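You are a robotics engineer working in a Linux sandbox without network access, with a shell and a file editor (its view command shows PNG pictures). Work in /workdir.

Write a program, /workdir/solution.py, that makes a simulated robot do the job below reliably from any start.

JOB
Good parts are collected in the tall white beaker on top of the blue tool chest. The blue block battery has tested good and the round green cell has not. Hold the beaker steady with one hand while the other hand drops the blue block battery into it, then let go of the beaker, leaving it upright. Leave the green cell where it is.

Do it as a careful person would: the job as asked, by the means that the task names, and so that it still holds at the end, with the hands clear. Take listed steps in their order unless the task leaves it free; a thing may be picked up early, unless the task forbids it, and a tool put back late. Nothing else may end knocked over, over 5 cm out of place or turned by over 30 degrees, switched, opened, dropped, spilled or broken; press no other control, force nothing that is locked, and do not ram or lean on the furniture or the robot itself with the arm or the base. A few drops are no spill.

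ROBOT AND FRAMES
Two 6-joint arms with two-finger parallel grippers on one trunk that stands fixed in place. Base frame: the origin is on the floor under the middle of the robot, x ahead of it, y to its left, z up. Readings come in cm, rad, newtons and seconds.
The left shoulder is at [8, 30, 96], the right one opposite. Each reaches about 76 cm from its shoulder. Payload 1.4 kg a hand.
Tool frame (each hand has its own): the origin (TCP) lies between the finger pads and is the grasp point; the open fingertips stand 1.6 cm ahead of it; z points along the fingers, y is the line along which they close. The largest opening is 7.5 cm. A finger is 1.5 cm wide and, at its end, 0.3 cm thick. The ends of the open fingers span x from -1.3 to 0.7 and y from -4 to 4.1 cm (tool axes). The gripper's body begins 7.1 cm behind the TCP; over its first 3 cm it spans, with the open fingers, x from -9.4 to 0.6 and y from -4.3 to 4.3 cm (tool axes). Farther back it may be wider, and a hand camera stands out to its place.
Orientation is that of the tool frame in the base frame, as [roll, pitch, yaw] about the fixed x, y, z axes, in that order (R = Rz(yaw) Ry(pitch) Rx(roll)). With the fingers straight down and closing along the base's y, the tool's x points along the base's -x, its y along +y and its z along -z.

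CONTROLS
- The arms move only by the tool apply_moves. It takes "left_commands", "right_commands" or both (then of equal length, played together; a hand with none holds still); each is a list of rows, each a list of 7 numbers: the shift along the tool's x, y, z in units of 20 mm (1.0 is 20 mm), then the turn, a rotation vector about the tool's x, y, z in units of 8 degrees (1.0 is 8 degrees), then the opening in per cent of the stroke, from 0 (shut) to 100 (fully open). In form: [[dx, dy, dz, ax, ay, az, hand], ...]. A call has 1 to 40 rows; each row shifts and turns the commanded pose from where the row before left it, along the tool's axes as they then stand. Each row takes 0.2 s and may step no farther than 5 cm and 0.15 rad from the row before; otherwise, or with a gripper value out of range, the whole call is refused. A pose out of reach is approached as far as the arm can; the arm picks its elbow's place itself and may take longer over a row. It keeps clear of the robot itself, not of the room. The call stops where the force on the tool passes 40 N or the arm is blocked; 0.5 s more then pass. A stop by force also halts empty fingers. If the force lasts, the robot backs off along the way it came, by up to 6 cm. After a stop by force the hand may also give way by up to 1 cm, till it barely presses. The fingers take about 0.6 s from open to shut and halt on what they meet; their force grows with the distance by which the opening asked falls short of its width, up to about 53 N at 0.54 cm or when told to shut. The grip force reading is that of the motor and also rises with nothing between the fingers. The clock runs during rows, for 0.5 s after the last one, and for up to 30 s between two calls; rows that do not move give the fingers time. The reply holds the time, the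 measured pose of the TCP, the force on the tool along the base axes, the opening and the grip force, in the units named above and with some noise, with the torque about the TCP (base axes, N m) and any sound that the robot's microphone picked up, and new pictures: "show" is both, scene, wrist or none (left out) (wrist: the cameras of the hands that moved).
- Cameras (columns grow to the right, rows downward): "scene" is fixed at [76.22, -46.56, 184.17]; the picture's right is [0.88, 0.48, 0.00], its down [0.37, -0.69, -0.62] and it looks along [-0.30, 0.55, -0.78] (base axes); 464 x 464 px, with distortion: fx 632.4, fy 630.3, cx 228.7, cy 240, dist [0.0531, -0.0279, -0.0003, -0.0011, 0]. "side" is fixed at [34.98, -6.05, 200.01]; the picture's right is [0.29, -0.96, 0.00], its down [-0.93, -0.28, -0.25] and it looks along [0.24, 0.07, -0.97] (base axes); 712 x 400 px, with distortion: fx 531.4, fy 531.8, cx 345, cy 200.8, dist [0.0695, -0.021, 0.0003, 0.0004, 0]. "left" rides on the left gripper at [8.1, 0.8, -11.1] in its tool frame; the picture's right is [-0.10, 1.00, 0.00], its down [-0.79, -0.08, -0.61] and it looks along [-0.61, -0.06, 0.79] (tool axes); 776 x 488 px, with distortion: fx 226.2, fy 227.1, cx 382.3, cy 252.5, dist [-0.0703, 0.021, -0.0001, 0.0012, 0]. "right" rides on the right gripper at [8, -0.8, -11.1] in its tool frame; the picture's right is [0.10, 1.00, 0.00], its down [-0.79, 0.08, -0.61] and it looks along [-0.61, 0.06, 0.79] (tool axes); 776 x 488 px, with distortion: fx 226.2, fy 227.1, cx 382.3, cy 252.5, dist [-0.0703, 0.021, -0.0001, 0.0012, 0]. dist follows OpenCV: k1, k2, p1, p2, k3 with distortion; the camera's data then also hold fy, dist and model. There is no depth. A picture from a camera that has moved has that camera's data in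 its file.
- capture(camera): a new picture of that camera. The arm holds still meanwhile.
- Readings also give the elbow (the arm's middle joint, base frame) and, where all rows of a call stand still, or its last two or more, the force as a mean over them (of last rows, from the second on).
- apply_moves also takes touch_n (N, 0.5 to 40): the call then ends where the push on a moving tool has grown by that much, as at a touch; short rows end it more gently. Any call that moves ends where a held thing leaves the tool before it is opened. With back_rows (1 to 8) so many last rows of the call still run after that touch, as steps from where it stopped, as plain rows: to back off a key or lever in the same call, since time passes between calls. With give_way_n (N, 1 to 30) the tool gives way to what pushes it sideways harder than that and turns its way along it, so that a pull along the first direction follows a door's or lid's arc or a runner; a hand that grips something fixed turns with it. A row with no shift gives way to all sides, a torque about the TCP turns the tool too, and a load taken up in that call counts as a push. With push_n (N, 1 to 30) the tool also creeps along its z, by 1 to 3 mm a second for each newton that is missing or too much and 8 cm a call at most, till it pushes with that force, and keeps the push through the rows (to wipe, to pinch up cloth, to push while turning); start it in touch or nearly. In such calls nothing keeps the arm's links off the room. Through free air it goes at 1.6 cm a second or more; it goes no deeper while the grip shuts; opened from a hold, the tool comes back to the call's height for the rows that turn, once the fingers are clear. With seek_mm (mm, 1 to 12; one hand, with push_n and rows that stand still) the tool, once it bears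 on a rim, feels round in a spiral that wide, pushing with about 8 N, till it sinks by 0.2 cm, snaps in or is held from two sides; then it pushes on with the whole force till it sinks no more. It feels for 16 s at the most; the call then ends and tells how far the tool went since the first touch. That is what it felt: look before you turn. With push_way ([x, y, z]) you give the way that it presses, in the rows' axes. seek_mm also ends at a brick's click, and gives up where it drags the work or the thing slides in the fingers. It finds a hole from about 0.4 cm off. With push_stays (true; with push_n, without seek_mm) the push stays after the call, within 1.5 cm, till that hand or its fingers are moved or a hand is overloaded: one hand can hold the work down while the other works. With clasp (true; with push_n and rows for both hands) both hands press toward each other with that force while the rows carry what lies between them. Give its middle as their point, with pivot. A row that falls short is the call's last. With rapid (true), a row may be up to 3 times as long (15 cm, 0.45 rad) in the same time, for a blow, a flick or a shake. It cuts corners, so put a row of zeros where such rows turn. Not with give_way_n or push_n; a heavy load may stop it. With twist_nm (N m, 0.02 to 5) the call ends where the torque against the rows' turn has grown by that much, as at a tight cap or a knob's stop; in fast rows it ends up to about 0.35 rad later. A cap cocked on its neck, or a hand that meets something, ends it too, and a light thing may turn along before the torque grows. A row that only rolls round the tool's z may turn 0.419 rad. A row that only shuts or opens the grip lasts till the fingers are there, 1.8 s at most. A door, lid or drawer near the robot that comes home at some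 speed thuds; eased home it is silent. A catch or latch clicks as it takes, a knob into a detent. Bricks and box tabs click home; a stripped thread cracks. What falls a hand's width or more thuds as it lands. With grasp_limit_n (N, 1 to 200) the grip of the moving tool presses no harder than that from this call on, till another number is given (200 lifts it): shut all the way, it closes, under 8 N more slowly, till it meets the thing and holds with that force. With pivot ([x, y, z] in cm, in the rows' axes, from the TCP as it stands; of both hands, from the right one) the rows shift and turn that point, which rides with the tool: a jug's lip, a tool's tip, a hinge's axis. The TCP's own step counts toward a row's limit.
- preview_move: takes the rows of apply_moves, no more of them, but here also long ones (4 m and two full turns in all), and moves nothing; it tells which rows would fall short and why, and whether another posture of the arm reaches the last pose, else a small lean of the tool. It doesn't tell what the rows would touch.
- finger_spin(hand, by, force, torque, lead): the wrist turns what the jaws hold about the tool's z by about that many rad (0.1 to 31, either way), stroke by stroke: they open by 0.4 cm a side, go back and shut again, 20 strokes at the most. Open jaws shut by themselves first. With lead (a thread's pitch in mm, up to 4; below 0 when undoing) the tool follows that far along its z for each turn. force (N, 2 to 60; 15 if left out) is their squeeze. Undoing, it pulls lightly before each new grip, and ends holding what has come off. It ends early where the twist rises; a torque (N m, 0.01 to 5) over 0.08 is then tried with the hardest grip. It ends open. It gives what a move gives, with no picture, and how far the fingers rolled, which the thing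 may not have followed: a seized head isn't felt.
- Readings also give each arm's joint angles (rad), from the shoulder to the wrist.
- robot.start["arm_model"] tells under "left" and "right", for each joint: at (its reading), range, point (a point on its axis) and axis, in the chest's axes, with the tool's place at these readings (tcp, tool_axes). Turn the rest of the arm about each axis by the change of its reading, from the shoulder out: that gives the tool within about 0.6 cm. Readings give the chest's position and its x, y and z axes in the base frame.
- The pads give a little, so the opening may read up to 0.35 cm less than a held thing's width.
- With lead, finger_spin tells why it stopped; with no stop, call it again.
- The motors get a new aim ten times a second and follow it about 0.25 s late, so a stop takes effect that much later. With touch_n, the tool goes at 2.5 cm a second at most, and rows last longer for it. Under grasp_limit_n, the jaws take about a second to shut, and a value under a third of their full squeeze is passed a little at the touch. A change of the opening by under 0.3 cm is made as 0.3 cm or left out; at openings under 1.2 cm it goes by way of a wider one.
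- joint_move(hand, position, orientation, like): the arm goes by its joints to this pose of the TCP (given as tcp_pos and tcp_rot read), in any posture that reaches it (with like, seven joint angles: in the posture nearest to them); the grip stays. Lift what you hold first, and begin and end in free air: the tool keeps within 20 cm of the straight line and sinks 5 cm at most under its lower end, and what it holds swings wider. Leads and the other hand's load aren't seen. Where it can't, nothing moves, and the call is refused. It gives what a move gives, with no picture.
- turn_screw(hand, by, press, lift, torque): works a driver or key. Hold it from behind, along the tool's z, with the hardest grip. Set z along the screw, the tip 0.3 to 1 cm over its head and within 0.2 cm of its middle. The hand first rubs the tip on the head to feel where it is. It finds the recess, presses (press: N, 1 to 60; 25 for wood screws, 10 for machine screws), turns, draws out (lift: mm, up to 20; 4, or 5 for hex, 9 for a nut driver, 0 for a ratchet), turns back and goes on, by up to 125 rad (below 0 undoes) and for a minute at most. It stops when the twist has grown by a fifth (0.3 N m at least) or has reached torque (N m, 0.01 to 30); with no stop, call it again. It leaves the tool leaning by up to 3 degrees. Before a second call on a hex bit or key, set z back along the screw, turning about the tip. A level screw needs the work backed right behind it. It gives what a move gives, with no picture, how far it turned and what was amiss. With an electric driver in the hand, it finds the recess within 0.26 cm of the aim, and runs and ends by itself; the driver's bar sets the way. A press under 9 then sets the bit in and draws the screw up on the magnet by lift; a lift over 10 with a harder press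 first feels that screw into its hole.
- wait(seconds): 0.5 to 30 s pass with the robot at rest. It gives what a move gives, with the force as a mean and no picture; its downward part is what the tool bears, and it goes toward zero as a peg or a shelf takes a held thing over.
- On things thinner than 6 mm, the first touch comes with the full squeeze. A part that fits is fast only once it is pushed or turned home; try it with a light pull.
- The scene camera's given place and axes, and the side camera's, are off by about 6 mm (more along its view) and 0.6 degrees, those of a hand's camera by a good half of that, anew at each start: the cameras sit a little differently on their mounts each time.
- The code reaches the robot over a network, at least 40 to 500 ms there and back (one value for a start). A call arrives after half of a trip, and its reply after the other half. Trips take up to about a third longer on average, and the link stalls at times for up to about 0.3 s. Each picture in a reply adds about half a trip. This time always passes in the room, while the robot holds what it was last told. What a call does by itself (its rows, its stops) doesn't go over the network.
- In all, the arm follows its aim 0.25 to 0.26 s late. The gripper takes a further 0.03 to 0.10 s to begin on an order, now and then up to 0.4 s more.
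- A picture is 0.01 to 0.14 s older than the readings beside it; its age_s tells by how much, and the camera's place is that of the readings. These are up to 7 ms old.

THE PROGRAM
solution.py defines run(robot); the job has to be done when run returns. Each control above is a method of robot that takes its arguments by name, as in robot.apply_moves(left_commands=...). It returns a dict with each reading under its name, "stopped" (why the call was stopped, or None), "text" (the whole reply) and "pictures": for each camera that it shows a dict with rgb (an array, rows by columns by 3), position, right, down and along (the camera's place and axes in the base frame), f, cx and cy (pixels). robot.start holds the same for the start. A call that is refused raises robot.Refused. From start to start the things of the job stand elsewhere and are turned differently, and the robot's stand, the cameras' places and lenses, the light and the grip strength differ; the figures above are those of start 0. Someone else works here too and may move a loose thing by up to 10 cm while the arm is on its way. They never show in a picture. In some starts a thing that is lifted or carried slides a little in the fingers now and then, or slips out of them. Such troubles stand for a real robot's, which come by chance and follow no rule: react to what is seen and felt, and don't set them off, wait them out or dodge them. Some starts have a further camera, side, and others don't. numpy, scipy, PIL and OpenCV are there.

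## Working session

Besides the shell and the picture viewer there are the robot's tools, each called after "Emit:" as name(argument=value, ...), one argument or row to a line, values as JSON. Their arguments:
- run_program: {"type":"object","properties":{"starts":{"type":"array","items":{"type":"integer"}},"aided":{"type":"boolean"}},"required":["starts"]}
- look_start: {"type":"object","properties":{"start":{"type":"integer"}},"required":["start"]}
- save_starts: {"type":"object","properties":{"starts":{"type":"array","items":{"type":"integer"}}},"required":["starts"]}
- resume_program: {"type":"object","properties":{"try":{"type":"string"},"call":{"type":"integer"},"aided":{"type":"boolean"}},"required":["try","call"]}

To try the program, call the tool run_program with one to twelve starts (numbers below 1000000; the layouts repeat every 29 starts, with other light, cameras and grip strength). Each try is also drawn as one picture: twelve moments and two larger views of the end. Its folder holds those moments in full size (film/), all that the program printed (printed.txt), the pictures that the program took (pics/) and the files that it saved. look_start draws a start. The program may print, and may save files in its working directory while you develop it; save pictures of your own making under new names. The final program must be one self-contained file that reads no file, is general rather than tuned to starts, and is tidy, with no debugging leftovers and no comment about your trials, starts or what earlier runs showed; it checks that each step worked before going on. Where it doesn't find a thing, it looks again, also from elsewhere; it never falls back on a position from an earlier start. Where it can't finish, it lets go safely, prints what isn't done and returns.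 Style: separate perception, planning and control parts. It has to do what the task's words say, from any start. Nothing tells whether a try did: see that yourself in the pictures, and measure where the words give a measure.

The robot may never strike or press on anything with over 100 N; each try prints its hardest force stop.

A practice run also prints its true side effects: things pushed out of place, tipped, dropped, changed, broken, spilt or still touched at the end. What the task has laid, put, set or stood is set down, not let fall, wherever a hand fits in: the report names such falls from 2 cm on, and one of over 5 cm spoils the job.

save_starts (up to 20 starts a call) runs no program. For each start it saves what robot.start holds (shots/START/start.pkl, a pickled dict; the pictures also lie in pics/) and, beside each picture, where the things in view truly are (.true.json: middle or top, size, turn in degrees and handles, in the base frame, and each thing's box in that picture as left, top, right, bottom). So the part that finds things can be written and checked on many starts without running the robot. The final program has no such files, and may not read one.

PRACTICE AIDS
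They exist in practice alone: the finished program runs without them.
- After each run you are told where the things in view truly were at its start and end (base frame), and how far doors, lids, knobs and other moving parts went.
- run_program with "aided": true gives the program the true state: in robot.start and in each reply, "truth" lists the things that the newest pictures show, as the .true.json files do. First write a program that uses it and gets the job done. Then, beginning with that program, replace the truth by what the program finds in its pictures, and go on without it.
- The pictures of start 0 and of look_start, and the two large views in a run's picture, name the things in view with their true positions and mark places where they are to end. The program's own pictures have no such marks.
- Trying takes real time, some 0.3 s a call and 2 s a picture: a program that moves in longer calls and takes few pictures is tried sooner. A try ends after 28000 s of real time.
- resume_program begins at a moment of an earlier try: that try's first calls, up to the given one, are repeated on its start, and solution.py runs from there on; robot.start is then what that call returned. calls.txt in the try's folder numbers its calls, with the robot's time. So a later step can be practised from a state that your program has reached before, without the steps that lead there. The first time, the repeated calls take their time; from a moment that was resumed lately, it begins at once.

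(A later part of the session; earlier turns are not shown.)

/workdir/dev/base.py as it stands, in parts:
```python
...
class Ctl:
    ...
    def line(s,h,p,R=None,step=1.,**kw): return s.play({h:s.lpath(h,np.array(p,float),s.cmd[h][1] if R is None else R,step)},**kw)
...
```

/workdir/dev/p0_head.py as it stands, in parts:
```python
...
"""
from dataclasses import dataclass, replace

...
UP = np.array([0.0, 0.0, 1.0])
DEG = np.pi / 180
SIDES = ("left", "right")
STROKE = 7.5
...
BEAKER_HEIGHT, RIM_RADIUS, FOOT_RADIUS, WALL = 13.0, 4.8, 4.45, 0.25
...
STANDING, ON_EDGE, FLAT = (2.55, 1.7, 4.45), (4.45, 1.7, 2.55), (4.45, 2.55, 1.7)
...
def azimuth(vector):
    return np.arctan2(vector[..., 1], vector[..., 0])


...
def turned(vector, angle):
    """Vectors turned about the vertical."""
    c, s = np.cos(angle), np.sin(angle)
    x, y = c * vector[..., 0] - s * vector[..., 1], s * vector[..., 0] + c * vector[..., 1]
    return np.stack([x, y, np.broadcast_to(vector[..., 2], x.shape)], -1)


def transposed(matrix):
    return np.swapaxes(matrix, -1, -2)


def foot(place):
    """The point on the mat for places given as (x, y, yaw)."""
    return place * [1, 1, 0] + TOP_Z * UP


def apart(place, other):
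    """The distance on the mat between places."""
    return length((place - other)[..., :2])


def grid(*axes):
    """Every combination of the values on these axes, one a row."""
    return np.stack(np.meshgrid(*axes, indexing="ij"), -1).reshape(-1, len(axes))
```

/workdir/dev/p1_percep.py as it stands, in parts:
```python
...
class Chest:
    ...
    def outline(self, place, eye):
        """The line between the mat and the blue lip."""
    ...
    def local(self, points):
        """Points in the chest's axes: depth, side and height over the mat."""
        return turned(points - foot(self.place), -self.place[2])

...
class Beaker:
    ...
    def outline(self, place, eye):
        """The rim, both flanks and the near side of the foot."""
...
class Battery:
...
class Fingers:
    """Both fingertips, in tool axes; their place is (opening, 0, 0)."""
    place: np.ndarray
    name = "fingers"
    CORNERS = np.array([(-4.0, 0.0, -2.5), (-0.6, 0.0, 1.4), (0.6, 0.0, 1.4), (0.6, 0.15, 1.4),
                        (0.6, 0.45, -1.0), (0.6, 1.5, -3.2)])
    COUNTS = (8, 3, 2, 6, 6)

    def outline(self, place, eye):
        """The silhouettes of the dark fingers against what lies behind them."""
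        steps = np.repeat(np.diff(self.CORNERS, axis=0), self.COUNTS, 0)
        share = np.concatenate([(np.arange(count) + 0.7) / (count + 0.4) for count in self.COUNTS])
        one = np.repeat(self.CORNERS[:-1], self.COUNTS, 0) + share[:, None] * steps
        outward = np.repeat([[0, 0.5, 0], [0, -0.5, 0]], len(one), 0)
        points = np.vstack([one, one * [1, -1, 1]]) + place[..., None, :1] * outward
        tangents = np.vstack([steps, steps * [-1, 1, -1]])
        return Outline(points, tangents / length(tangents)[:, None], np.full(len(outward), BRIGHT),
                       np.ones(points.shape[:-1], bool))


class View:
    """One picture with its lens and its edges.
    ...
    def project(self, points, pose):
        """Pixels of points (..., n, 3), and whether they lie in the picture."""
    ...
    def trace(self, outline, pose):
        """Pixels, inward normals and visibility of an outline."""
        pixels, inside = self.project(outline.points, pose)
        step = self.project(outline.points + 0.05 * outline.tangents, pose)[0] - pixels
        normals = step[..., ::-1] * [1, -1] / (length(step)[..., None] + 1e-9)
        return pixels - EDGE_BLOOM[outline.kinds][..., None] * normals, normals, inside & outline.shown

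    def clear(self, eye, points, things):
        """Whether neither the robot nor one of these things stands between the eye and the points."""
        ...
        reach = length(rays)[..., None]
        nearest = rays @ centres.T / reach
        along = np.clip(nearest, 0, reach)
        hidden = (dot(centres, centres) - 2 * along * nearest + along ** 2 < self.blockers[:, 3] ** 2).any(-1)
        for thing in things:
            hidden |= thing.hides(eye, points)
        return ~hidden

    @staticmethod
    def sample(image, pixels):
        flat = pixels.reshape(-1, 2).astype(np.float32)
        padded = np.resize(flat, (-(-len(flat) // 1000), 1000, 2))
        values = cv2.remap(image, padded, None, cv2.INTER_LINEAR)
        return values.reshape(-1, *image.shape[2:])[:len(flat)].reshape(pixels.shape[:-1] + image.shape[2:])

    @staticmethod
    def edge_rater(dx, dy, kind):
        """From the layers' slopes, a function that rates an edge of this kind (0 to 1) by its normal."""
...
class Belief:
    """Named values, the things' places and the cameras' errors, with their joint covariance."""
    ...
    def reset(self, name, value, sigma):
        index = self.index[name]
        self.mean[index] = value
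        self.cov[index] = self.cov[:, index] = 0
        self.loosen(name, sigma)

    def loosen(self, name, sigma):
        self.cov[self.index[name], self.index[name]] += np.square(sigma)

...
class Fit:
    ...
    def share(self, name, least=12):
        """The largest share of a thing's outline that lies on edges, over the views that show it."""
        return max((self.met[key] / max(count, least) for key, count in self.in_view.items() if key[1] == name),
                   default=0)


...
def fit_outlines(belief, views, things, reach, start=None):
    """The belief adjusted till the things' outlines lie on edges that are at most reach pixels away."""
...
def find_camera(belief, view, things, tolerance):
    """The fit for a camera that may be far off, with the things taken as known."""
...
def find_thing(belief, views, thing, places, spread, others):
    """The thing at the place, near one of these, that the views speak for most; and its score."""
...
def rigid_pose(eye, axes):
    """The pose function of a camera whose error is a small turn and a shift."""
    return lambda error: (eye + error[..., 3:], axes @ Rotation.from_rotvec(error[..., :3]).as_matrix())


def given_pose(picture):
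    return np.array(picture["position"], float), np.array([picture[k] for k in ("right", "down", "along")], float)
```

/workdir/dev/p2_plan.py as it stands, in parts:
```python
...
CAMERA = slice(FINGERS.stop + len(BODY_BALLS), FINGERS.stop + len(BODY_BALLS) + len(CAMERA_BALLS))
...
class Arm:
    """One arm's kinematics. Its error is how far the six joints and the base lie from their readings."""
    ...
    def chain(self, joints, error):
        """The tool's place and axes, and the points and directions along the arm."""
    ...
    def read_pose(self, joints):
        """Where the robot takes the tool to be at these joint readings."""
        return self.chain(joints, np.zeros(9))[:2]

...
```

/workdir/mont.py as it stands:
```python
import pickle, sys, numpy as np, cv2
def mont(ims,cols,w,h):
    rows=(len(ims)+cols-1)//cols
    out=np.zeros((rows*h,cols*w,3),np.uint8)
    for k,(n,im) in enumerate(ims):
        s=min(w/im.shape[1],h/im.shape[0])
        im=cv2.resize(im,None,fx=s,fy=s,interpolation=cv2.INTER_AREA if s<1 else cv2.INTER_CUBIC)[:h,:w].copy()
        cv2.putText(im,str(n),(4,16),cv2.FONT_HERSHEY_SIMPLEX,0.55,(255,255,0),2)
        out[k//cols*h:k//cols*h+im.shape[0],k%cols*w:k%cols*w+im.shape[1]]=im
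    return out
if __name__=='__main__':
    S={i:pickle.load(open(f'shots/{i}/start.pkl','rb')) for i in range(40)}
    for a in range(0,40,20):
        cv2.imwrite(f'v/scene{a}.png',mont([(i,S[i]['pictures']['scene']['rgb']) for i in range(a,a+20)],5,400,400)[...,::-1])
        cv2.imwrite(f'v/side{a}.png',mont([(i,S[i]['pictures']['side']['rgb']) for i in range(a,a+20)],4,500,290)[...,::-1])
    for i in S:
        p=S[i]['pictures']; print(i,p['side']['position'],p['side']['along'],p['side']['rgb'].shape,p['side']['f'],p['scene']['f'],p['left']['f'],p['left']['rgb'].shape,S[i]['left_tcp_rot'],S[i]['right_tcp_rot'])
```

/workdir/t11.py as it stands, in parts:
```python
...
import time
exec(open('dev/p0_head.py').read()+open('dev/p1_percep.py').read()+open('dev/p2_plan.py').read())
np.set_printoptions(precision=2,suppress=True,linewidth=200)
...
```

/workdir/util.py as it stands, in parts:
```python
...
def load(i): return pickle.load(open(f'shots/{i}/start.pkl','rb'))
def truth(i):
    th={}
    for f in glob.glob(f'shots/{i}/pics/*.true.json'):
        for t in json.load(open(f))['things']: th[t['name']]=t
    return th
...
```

View /workdir/v/a.png

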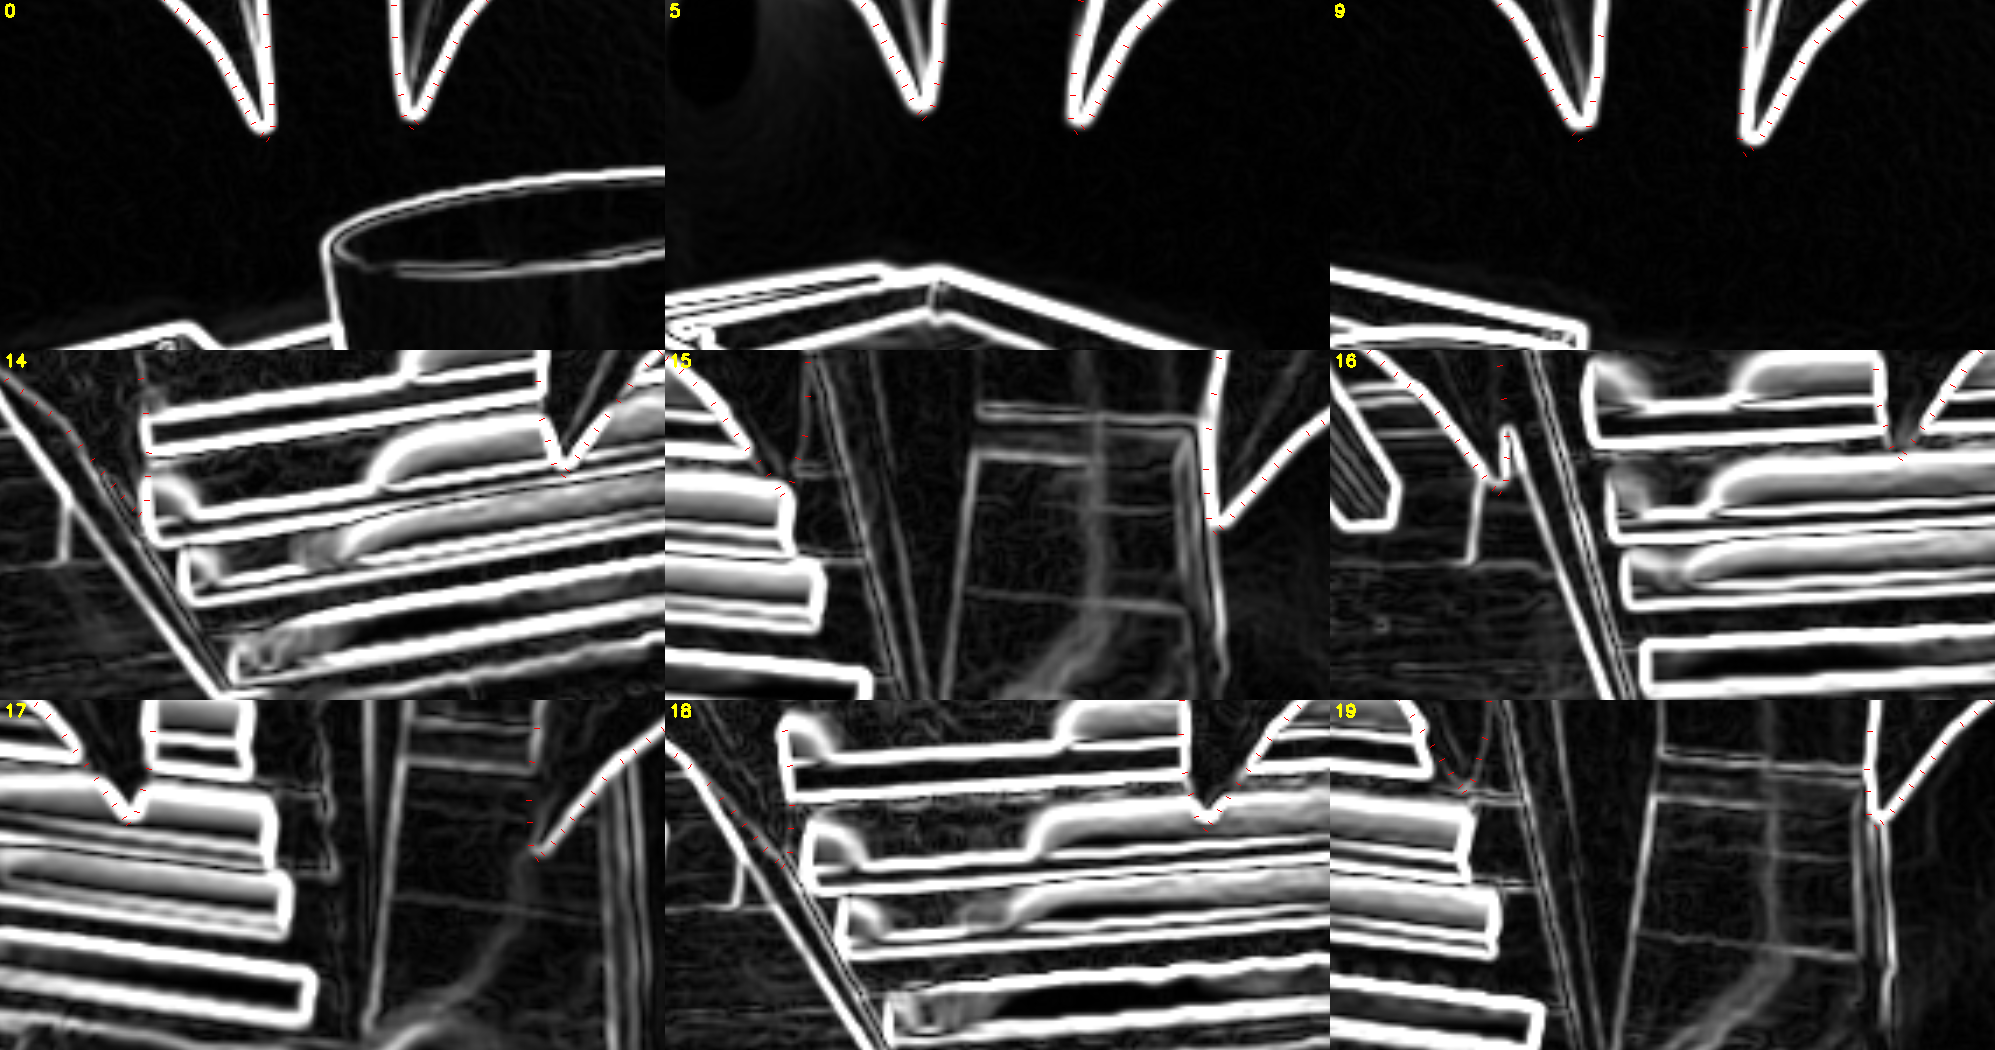

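```bash
cd /workdir && python3 - <<'EOF'
s=open('dev/p1_percep.py').read()
a=s.index("    CORNERS = np.array("); b=s.index("    COUNTS")
s=s[:a]+"""    CORNERS = np.array([(-4.0, 0.0, -3.3), (-0.72, 0.0, 1.37), (0.62, 0.0, 1.38), (0.62, 0.29, 1.35),
                        (0.64, 0.74, -1.33), (0.64, 1.51, -3.2)])
"""+s[b:]
s=s.replace("COUNTS = (8, 3, 2, 6, 6)","COUNTS = (8, 3, 1, 7, 6)")
s=s.replace('''    @staticmethod
    def sample(image''','''    def colour_at(self, layer, points, pose):
        """The values of the blue or green layer where these points show."""
        pixels, inside = self.project(points, pose)
        return self.sample(layer, pixels) * inside

    @staticmethod
    def sample(image''')
open('dev/p1_percep.py','w').write(s)
h=open('dev/p0_head.py').read().replace("from dataclasses","import copy\nfrom dataclasses"); open('dev/p0_head.py','w').write(h)
EOF
cat > dev/p1b_scene.py <<'EOF'
class Scene:
    """What is known of the things, and of how far the cameras and the arms lie from their readings."""
    CAMERA_ERROR = [0.7 * DEG] * 3 + [0.8] * 3
    MOUNT_ERROR = [0.35 * DEG] * 3 + [0.4] * 3
    ARM_ERROR = np.r_[np.array([1.0, 1.0, 1.2, 2.0, 2.5, 2.5]) * DEG, [0.2] * 3]
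    ARM_DRIFT = np.r_[np.array([0.1, 0.15, 0.15, 0.25, 0.25, 0.25]) * DEG, [0.1] * 3]
    SEEN = {"chest": 0.35, "beaker": 0.5, "battery": 0.5, "fingers": 0.55}

    def __init__(self, arms):
        self.arms = arms
        self.belief = Belief(dict(chest=3, beaker=3, battery=3, scene=6, side=6, left=9, right=9))
        for name in ("scene", "side"):
            self.belief.reset(name, 0, self.CAMERA_ERROR)
        for side in SIDES:
            self.belief.reset(side, 0, self.ARM_ERROR)
        self.chest = self.beaker = self.battery = self.cell = None
        self.mounts, self.aligned = {}, set()

    def view(self, name, picture, postures):
        """A view from a picture taken with the arms in these postures (joints and opening of each side)."""
        balls = {side: self.arms[side].balls(*postures[side]) for side in SIDES}
        if name not in SIDES:
            return View(picture, name, rigid_pose(*given_pose(picture)), np.vstack(list(balls.values())))
        arm, (joints, opening) = self.arms[name], postures[name]
        balls[name] = balls[name][:CAMERA.start] - [0, 0, 0, 0.2]
        view = View(picture, name, None, np.zeros((0, 4)))
        (eye, axes), (position, tool) = given_pose(picture), arm.read_pose(joints)
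        mount = (eye - position) @ tool, axes @ tool
        if name not in self.mounts and opening > STROKE - 0.2:
            self.measure_mount(view, mount, opening)
        eye, axes = self.mounts.get(name, mount)

        def pose(error):
            position, tool = arm.chain(joints, error)[:2]
            return position + tool @ eye, axes @ transposed(tool)

        view.pose, view.blockers = pose, np.vstack(list(balls.values()))
        return view

    def measure_mount(self, view, mount, opening):
        """Finds where a hand's camera truly sits from where it shows the fingertips."""
        belief = Belief({view.name: 6, "fingers": 3})
        belief.reset(view.name, 0, self.MOUNT_ERROR)
        belief.reset("fingers", [opening, 0, 0], 0.02)
        view.pose = rigid_pose(*mount)
        fit = find_camera(belief, view, [Fingers(belief["fingers"])], 9)
        if self.shows(fit, "fingers"):
            self.mounts[view.name] = view.pose(fit.mean[:6])

    def shows(self, fit, name):
        return fit.share(name) >= self.SEEN[name]

    def accept(self, fit, things):
        self.belief.mean, self.belief.cov = fit.mean, fit.cov
        for thing in things:
            setattr(self, thing.name, thing)
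        for thing in filter(None, (self.chest, self.beaker, self.battery)):
            setattr(self, thing.name, replace(thing, place=self.belief[thing.name]))
        for side, arm in self.arms.items():
            arm.error = self.belief[side]

    def find_chest(self, views):
        """Looks for the chest anywhere before the robot, with its front toward it."""
        depth, side, yaw = grid(np.arange(52, 96, 2.5), np.arange(-35, 41, 3), np.arange(-64, 65, 4) * DEG).T
        places = turned(np.c_[depth, side, yaw], yaw)
        chest, _ = find_thing(self.belief, views, Chest(None), places, (1.8, 1.8, 2 * DEG), [])
        belief = copy.deepcopy(self.belief)
        belief.reset("chest", chest.place, (2, 2, 2 * DEG))
        fit = fit_outlines(belief, views, [chest], 16)
        if self.shows(fit, "chest"):
            self.belief.reset("chest", fit.mean[belief.index["chest"]], (2, 2, 2 * DEG))
            self.chest = replace(chest, place=self.belief["chest"])

    def align(self, view):
        """Finds a camera's error from the known things; tells whether that worked."""
        things = [thing for thing in (self.chest, self.beaker) if thing]
        fit = find_camera(self.belief, view, things, 16)
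        if any(self.shows(fit, thing.name) for thing in things):
            self.accept(fit, [])
            self.aligned.add(view.name)
        return view.name in self.aligned

    def update(self, views, wanted):
        """Learns from new views, and searches the mat for wanted things that aren't where they were.

        Gives the names of the things that were seen.
        """
        for view in views:
            if view.name in SIDES:
                self.belief.loosen(view.name, self.ARM_DRIFT)
        views = [view for view in views if view.name in self.aligned or self.align(view)]
        seen, best = [self.chest], None
        for name, search in (("beaker", self.search_beaker), ("battery", self.search_battery)):
            thing, fit = getattr(self, name), None
            if thing and views:
                self.belief.loosen(name, (0.4, 0.4, 3 * DEG))
                fit = fit_outlines(self.belief, views, seen + [thing], 8)
            if views and name in wanted and not (fit and self.shows(fit, name)):
                thing, belief = search(views), copy.deepcopy(self.belief)
                belief.reset(name, thing.place, (1, 1, 12 * DEG))
                fit = fit_outlines(belief, views, seen + [thing], 6)
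                if self.shows(fit, name):
                    self.belief = belief
            if fit and self.shows(fit, name):
                seen, best = seen + [thing], fit
        if best:
            self.accept(best, seen)
        return {thing.name for thing in seen}

    def search_beaker(self, views):
        places = self.chest.places(1.2, FOOT_RADIUS - 1)
        return find_thing(self.belief, views, Beaker(None), places, (0.8, 0.8, 0), [])[0]

    def search_battery(self, views):
        """The likeliest battery among the bluest places, standing or lying."""
        others = [self.beaker] if self.beaker else []
        places = self.chest.places(0.7, 0.5)
        blue = sum(np.minimum(view.colour_at(view.blue, foot(places) + 1.3 * UP, view.pose(self.belief[view.name])), 0.15)
                   for view in views)
        for beaker in others:
            blue[apart(places, beaker.place) < FOOT_RADIUS] = 0
        places = (places[np.argsort(-blue)[:500], None] + np.arange(0, 180, 30)[:, None] * DEG * UP).reshape(-1, 3)
        found = [find_thing(self.belief, views, Battery(None, size), places, (0.4, 0.4, 12 * DEG), others)
                 for size in (STANDING, ON_EDGE, FLAT)]
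        return max(found, key=lambda pair: pair[1])[0]

    def find_cell(self, views):
        """Notes where the green cell lies, so that it can be kept clear of."""
        places = self.chest.places(0.5, 1)
        green = sum(np.minimum(view.colour_at(view.green, foot(places) + 0.7 * UP, view.pose(self.belief[view.name])), 0.12)
                    for view in views if view.name in self.aligned)
        if np.max(green) > 0.08:
            self.cell = np.median(places[green > 0.8 * green.max()], axis=0)


EOF
cat > lib.py <<'EOF'
import os; os.environ['OMP_NUM_THREADS']='1'; os.environ['OPENBLAS_NUM_THREADS']='1'
from util import *
import time,sys
cv2.setNumThreads(1)
exec(compile(''.join(open(f).read() for f in sorted(glob.glob('dev/p[0-3]*.py'))),'parts','exec'))
np.set_printoptions(precision=2,suppress=True,linewidth=220)
def tthings(th):
    d=th['top tool chest drawer']; a=-np.array(d['axis']); a/=np.linalg.norm(a); h=np.array(d['handles'][0])+a*26.1; b=th['block battery']
    return Chest(np.r_[h[:2],azimuth(a)]),Beaker(np.r_[th['water beaker']['centre'][:2],0]),Battery(np.r_[b['centre'][:2],b['yaw']*DEG])
def arms_of(st): return {s:Arm(s,st['arm_model'][s],st['chest position']) for s in SIDES}
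def postures_of(st): return {s:(np.delete(st[s+'_joint angles'],2),st[s+'_gripper_width']) for s in SIDES}
def rel(C,p): return C.local(foot(p))[:2]
def draw(view,rgb,pose,things,s=1):
    im=cv2.resize((255*(rgb/255.)**.75).astype(np.uint8),None,fx=s,fy=s,interpolation=cv2.INTER_CUBIC)
    for t,col in zip(things,[(255,255,0),(255,0,0),(0,255,0)]):
        if t is None: continue
        o=t.outline(t.place,pose[0]); px,n,sh=view.trace(o,pose); sh=sh&view.clear(pose[0],o.points,[x for x in things if x and x is not t and not isinstance(t,Beaker)])
        for p,nn in zip(px[sh],n[sh]):
            p=(p+.5)*s-.5; cv2.line(im,tuple(np.rint(p).astype(int)),tuple(np.rint(p+nn*2).astype(int)),col,1)
    return im
EOF
cat > t12.py <<'EOF'
from lib import *
cams=sys.argv[1].split(',')
for i in range(40):
    st=load(i); th=truth(i); C,B,T=tthings(th); S=Scene(arms_of(st)); t=time.time()
    V=[S.view(c,st['pictures'][c],postures_of(st)) for c in cams]
    S.find_chest(V); t1=time.time()
    if not S.chest: print(i,'NO CHEST'); continue
    seen=S.update(V,('beaker','battery')); S.find_cell(V); t2=time.time()
    f=fit_outlines(S.belief,V,[x for x in(S.chest,S.beaker,S.battery) if x],3)
    print(i,'chest',(S.chest.place-C.place)/[1,1,DEG],'beaker',S.beaker and rel(S.chest,S.beaker.place)-rel(C,B.place),'bat',S.battery and (rel(S.chest,S.battery.place)-rel(C,T.place),int(((S.battery.place[2]-T.place[2])/DEG+90)%180-90),S.battery.size==STANDING),
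      'cell',None if S.cell is None else np.round(apart(S.cell,np.r_[th['rechargeable cell']['centre']]),1),' '.join(f'{f.met[k]}/{f.in_view[k]}' for k in f.met),'%.1f %.1f'%(t1-t,t2-t1),flush=True)
EOF
(python3 t12.py scene > v/o1.txt 2>&1 &  python3 t12.py scene,side > v/o2.txt 2>&1; wait); cat v/o1.txt v/o2.txt
```

```text
0 chest [-0.17  0.56 -0.22] beaker [-0.07 -0.43] bat (array([-0.11, -0.23]), -2, True) cell None 37/37 63/70 29/32 1.7 2.1
1 chest [0.85 0.42 0.22] beaker [-0.07 -0.07] bat (array([-0.02, -0.12]), -2, True) cell 0.8 25/25 69/70 17/17 1.9 2.1
2 chest [-1.15 -0.96  0.16] beaker [-0.06  0.14] bat (array([0.05, 0.15]), 7, True) cell None 63/78 70/70 30/32 1.8 1.8
3 chest [-0.56  0.33  0.4 ] beaker [-0.19 -0.12] bat (array([0.21, 0.04]), 19, True) cell 1.0 61/80 67/70 24/28 1.4 1.8
4 chest [-0.34  0.31  0.33] beaker [-0.14 -0.01] bat (array([0.06, 0.1 ]), 2, True) cell None 59/78 68/70 30/32 1.5 1.7
5 chest [ 0.53 -1.24 -0.8 ] beaker [-0.08  0.03] bat (array([-0.02,  0.  ]), -7, True) cell 0.2 62/81 69/70 25/29 1.8 1.9
6 chest [0.12 0.84 0.1 ] beaker [ 0.   -0.11] bat (array([0.01, 0.44]), -14, True) cell None 15/21 69/70 23/32 1.8 2.0
7 chest [-1.65 -0.58 -0.13] beaker [ 0.04 -0.25] bat (array([ 0.04, -0.06]), -15, True) cell None 15/20 70/70 31/32 1.7 2.2
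8 chest [-0.49 -1.04 -0.25] beaker [-0.28  0.26] bat (array([-0.39,  0.3 ]), -9, True) cell None 46/67 66/70 27/32 1.9 2.5
9 chest [ 0.31 -0.23 -0.35] beaker [ 0.   -0.09] bat None cell None 26/28 64/70 1.8 2.1
10 chest [ 0.11  0.43 -0.2 ] beaker [-0.24 -0.13] bat (array([-0.03, -0.01]), -1, True) cell None 69/82 68/70 32/32 2.1 2.7
11 chest [0.63 0.36 0.13] beaker [-0.12  0.  ] bat (array([-0.04, -0.06]), -8, True) cell 0.9 43/67 69/70 28/30 1.7 1.9
12 chest [-0.11 -0.95 -0.06] beaker [-0.05  0.23] bat (array([0.01, 0.04]), -8, True) cell 1.0 49/55 67/70 32/32 2.0 2.0
13 chest [ 0.44 -0.71 -0.25] beaker [-0.09 -0.  ] bat (array([0.11, 0.22]), 0, True) cell 0.3 53/65 69/70 32/32 1.9 2.3
14 chest [ 1.42 -0.46  0.61] beaker [-0.06 -0.02] bat (array([-0.01, -0.16]), 3, True) cell None 30/33 69/70 22/32 1.4 2.1
15 chest [-0.27  0.97  0.3 ] beaker [-0.22 -0.03] bat (array([-0.18, -0.03]), -3, True) cell None 30/31 69/70 32/32 1.9 2.1
16 NO CHEST
17 chest [0.02 1.23 0.2 ] beaker [-0.23 -0.09] bat (array([-0.05, -0.04]), 0, True) cell 1.6 64/85 67/70 32/32 1.5 2.0
18 chest [ 1.1  -0.3  -0.58] beaker [-0.16 -0.02] bat (array([0.01, 0.19]), 0, True) cell None 73/89 68/70 32/32 1.5 2.0
19 chest [-0.1   0.17  0.11] beaker [ 0.04 -0.04] bat None cell None 25/25 70/70 1.4 2.2
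20 chest [0.99 0.96 0.31] beaker [-0.24  0.1 ] bat (array([ 0.35, -1.27]), 79, False) cell None 53/64 67/70 27/32 2.0 2.4
21 chest [-0.25 -1.34 -0.41] beaker [-0.18  0.1 ] bat (array([ 0.06, -0.28]), 6, True) cell 0.4 49/73 68/70 32/32 1.6 1.7
22 chest [0.8  0.35 0.24] beaker [-0.15  0.11] bat (array([ 0.95, -1.09]), 89, False) cell 1.0 43/63 69/70 28/32 2.4 2.2
23 chest [1.18 0.27 0.21] beaker [-0.21 -0.01] bat (array([-0.03,  0.04]), 7, True) cell None 62/80 68/70 20/21 1.8 1.6
24 chest [0.38 0.46 0.35] beaker [-0.15 -0.01] bat (array([-0.18,  0.33]), 8, True) cell None 39/56 68/70 29/32 2.0 1.6
25 chest [0.14 0.04 0.31] beaker [-0.07  0.08] bat (array([ 0.  , -0.19]), 13, True) cell 1.4 74/89 69/70 22/22 1.5 2.1
26 chest [-0.43  0.47 -0.85] beaker [-0.09 -0.19] bat (array([-0.11, -0.11]), -8, True) cell None 30/34 69/70 20/32 1.7 1.9
27 chest [1.15 0.46 0.47] beaker [-0.24  0.21] bat (array([-0.08, -0.08]), 2, True) cell None 29/36 66/67 20/32 2.0 2.2
28 chest [ 0.65 -0.29  0.28] beaker [-0.13  0.1 ] bat (array([-0.13, -0.06]), -7, True) cell None 29/33 67/70 31/32 1.9 2.0
29 chest [0.61 0.59 0.56] beaker [-0.24  0.18] bat (array([ 0.81, -0.89]), 15, False) cell 1.0 45/65 69/70 18/19 1.6 2.4
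30 chest [0.35 0.89 0.85] beaker [-0.15  0.21] bat (array([-0.11, -0.  ]), -19, True) cell 1.1 39/57 69/70 30/32 1.9 2.5
31 chest [-1.25 -0.36 -0.58] beaker [0.03 0.07] bat (array([0.04, 0.01]), 6, True) cell None 27/28 70/70 26/26 1.9 2.1
32 chest [-0.1  -0.09  0.2 ] beaker [-0.18 -0.03] bat (array([0.01, 0.01]), -6, True) cell None 59/76 67/70 21/25 1.8 2.5
33 chest [ 0.3  -0.42  0.38] beaker [-0.09 -0.02] bat (array([0.46, 0.25]), 62, True) cell 1.4 22/25 68/70 16/21 1.8 2.2
34 chest [0.16 1.26 0.28] beaker [-0.15 -0.1 ] bat (array([-0.02, -0.07]), -3, True) cell None 69/90 69/70 24/32 2.0 2.4
35 chest [ 1.32  0.27 -0.02] beaker [-0.09 -0.04] bat (array([-0.11,  0.07]), -10, True) cell None 26/28 69/70 25/32 1.8 2.4
36 chest [ 0.75 -1.27  0.59] beaker [-0.04  0.12] bat (array([-0.03,  0.06]), 2, True) cell None 25/29 70/70 32/32 1.9 2.2
37 chest [0.36 0.95 0.32] beaker [-0.14 -0.05] bat (array([-0.06,  0.03]), -3, True) cell None 60/71 69/70 32/32 1.9 2.1
38 chest [ 0.61 -0.46  0.6 ] beaker [-0.18  0.06] bat (array([-0.24,  0.62]), 27, True) cell 0.4 42/66 67/70 23/32 2.3 2.2
39 chest [ 0.35 -0.92 -0.45] beaker [-0.15 -0.02] bat (array([-0.  ,  0.11]), 1, True) cell None 59/75 67/70 31/32 1.8 2.1
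0 chest [-0.   -0.08 -0.43] beaker [-0.07 -0.07] bat (array([-0.06, -0.01]), -2, True) cell 2.5 37/37 65/70 29/32 88/94 67/70 32/32 3.2 4.7
1 chest [0.26 0.04 0.1 ] beaker [-0.07 -0.01] bat (array([-0.01, -0.12]), -3, True) cell 0.6 25/25 69/70 17/17 88/97 70/70 32/32 3.5 4.9
2 chest [-1.09 -0.48  0.12] beaker [-0.04  0.08] bat (array([0.05, 0.05]), -2, True) cell 1.4 63/78 70/70 32/32 84/85 63/70 26/32 3.3 3.6
3 chest [-0.57  0.4   0.24] beaker [-0.08 -0.09] bat (array([-0.14, -0.14]), -9, True) cell 1.1 60/79 67/70 23/28 33/33 65/70 20/22 2.8 4.7
4 chest [-0.18  0.09  0.26] beaker [-0.09  0.04] bat (array([-0.03,  0.03]), 2, True) cell 0.7 59/77 70/70 30/32 47/50 62/70 32/32 3.9 4.8
5 chest [ 0.28 -0.63 -0.3 ] beaker [-0.07  0.05] bat (array([-0.06, -0.03]), -6, True) cell 0.4 62/80 69/70 23/29 85/97 68/70 21/32 4.4 4.8
6 chest [0.15 0.14 0.03] beaker [-0.04 -0.02] bat (array([ 0.04, -0.05]), -7, True) cell 0.7 15/21 69/70 23/32 81/95 70/70 27/32 4.1 4.0
7 chest [-0.71 -0.   -0.15] beaker [-0.01 -0.06] bat (array([ 0.03, -0.04]), -2, True) cell 1.1 15/20 69/70 30/32 74/77 70/70 32/32 3.4 4.5
8 chest [ 0.52 -0.67 -0.26] beaker [-0.2  0. ] bat (array([-0.05,  0.04]), -3, True) cell 0.8 46/66 68/70 30/32 76/78 68/70 27/32 3.7 4.1
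9 chest [ 0.25  0.07 -0.19] beaker [-0.05 -0.05] bat (array([-0.1, -0.1]), 0, True) cell 1.0 25/28 64/70 11/24 89/100 69/70 27/32 3.7 4.1
10 chest [-0.09  0.42  0.04] beaker [-0.09 -0.06] bat (array([-0.02,  0.01]), 2, True) cell 0.9 69/82 69/70 32/32 88/99 69/70 1/32 3.1 3.4
11 chest [ 0.36  0.35 -0.04] beaker [-0.08 -0.07] bat (array([ 0.03, -0.13]), -3, True) cell 1.0 43/68 70/70 30/31 64/67 70/70 31/32 3.6 3.3
12 chest [ 0.05 -0.22 -0.13] beaker [-0.1  -0.01] bat (array([ 0.04, -0.04]), 9, True) cell 0.2 49/54 69/70 31/32 70/74 68/70 30/32 3.1 5.3
13 chest [ 0.42  0.14 -0.26] beaker [-0.17 -0.27] bat (array([ 0.03, -0.04]), -5, True) cell 0.8 51/66 69/70 32/32 74/74 70/70 32/32 4.3 4.7
14 chest [ 0.36 -0.18 -0.02] beaker [-0.08 -0.02] bat (array([-0.01, -0.08]), 0, True) cell 0.7 30/33 69/70 22/32 75/76 70/70 29/32 4.1 4.7
15 chest [-0.33  0.71  0.21] beaker [-0.22 -0.06] bat (array([-0.17, -0.05]), -3, True) cell None 30/31 69/70 32/32 86/95 70/70 30/32 3.7 4.8
16 chest [ 0.29  0.63 -0.01] beaker [-0.26 -0.11] bat (array([-0.13, -0.13]), -5, True) cell 0.7 5/11 60/63 22/32 80/91 69/70 32/32 3.9 2.9
17 chest [-0.06  0.55  0.11] beaker [-0.16 -0.02] bat (array([-0.01, -0.03]), 1, True) cell 1.6 64/85 68/70 32/32 82/84 68/70 30/32 3.9 4.8
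18 chest [ 0.6  -0.31 -0.4 ] beaker [-0.18 -0.04] bat (array([-0.04,  0.12]), 2, True) cell 0.5 72/88 68/70 32/32 93/100 67/70 24/32 4.6 4.8
19 chest [-0.25  0.24 -0.15] beaker [ 0.03 -0.04] bat (array([0.06, 0.09]), -3, True) cell 1.1 25/25 70/70 10/10 91/100 70/70 26/32 3.6 4.2
20 chest [ 0.23  0.26 -0.08] beaker [-0.12  0.  ] bat (array([-0.09, -0.1 ]), 7, True) cell 0.7 55/64 68/70 32/32 50/50 39/70 32/32 3.3 4.3
21 chest [-0.02 -1.   -0.3 ] beaker [-0.14  0.1 ] bat (array([-0.02, -0.01]), 5, True) cell 0.2 49/73 69/70 32/32 91/98 69/70 32/32 3.4 3.7
22 chest [ 0.43 -0.08 -0.04] beaker [-0.1   0.03] bat (array([-0.05,  0.05]), -1, True) cell 0.7 43/63 70/70 32/32 94/100 69/70 32/32 3.5 4.2
23 chest [0.72 0.57 0.29] beaker [-0.21 -0.05] bat (array([-0.  , -0.05]), -1, True) cell 1.3 61/79 68/70 19/21 94/100 69/70 32/32 3.0 4.2
24 chest [0.24 0.3  0.33] beaker [-0.11  0.02] bat (array([-0.,  0.]), 1, True) cell 2.2 39/56 68/70 24/32 90/97 68/70 28/32 3.1 4.0
25 chest [0.18 0.01 0.2 ] beaker [-0.1   0.02] bat (array([ 0.02, -0.02]), 7, True) cell 0.8 75/89 69/70 20/21 77/88 69/70 32/32 3.2 3.9
26 chest [ 0.24 -0.35 -0.42] beaker [-0.08 -0.02] bat (array([-0.08, -0.06]), -8, True) cell 1.0 31/35 68/70 21/32 90/100 69/70 27/32 3.1 4.0
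27 chest [0.13 0.67 0.39] beaker [-0.21  0.02] bat (array([-0.03, -0.09]), 4, True) cell None 30/35 65/65 19/32 86/94 69/70 21/32 3.1 3.6
28 chest [ 0.51 -0.11  0.1 ] beaker [-0.13 -0.07] bat (array([-0.11, -0.14]), -2, True) cell 0.4 28/32 69/70 31/32 54/56 57/70 32/32 3.1 3.5
29 chest [0.14 0.35 0.25] beaker [-0.08 -0.01] bat (array([0.06, 0.01]), 6, True) cell 0.3 45/65 70/70 16/18 88/95 69/70 32/32 2.6 3.7
30 chest [0.2  0.66 0.4 ] beaker [-0.05 -0.03] bat (array([ 0.07, -0.02]), -3, True) cell 1.1 38/57 69/70 24/32 77/86 69/70 30/32 2.9 3.8
31 chest [-0.44  0.23  0.08] beaker [-0.01 -0.06] bat (array([ 0.05, -0.04]), 1, True) cell 1.4 27/28 70/70 26/26 82/95 69/70 32/32 3.0 3.8
32 chest [ 0.49 -0.43 -0.06] beaker [-0.2  -0.01] bat (array([-0.09, -0.03]), -7, True) cell 0.6 59/76 69/70 21/26 95/95 69/70 32/32 3.1 3.7
33 chest [ 0.24 -0.38  0.2 ] beaker [-0.1   0.01] bat (array([ 0.42, -0.28]), 62, True) cell 1.3 22/25 68/70 15/21 87/96 69/70 15/24 3.1 3.6
34 chest [0.26 0.75 0.18] beaker [-0.1  -0.02] bat (array([-0.04, -0.07]), -2, True) cell 1.5 69/89 69/70 24/32 92/96 70/70 22/32 3.3 4.0
35 chest [ 0.53 -0.09 -0.17] beaker [-0.09  0.01] bat (array([-0.04, -0.04]), 0, True) cell 0.5 26/28 69/70 15/32 90/95 69/70 22/32 3.1 3.8
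36 chest [ 0.64 -0.11  0.42] beaker [-0.09 -0.02] bat (array([-0.08, -0.05]), 0, True) cell None 25/29 69/70 32/32 94/97 70/70 32/32 3.4 3.9
37 chest [0.49 0.29 0.12] beaker [-0.17  0.01] bat (array([-0.  , -0.06]), -3, True) cell 1.2 60/71 69/70 32/32 71/74 69/70 32/32 3.1 3.9
38 chest [ 0.09 -0.9   0.12] beaker [-0.1   0.08] bat (array([ 0.03, -0.  ]), 21, True) cell 0.1 43/66 67/70 24/32 76/85 57/70 6/22 3.4 3.6
39 chest [-0.18 -0.23 -0.33] beaker [-0.11 -0.14] bat (array([-0.02, -0.06]), 1, True) cell 0.5 61/77 67/70 32/32 77/77 70/70 24/32 3.4 3.9
```

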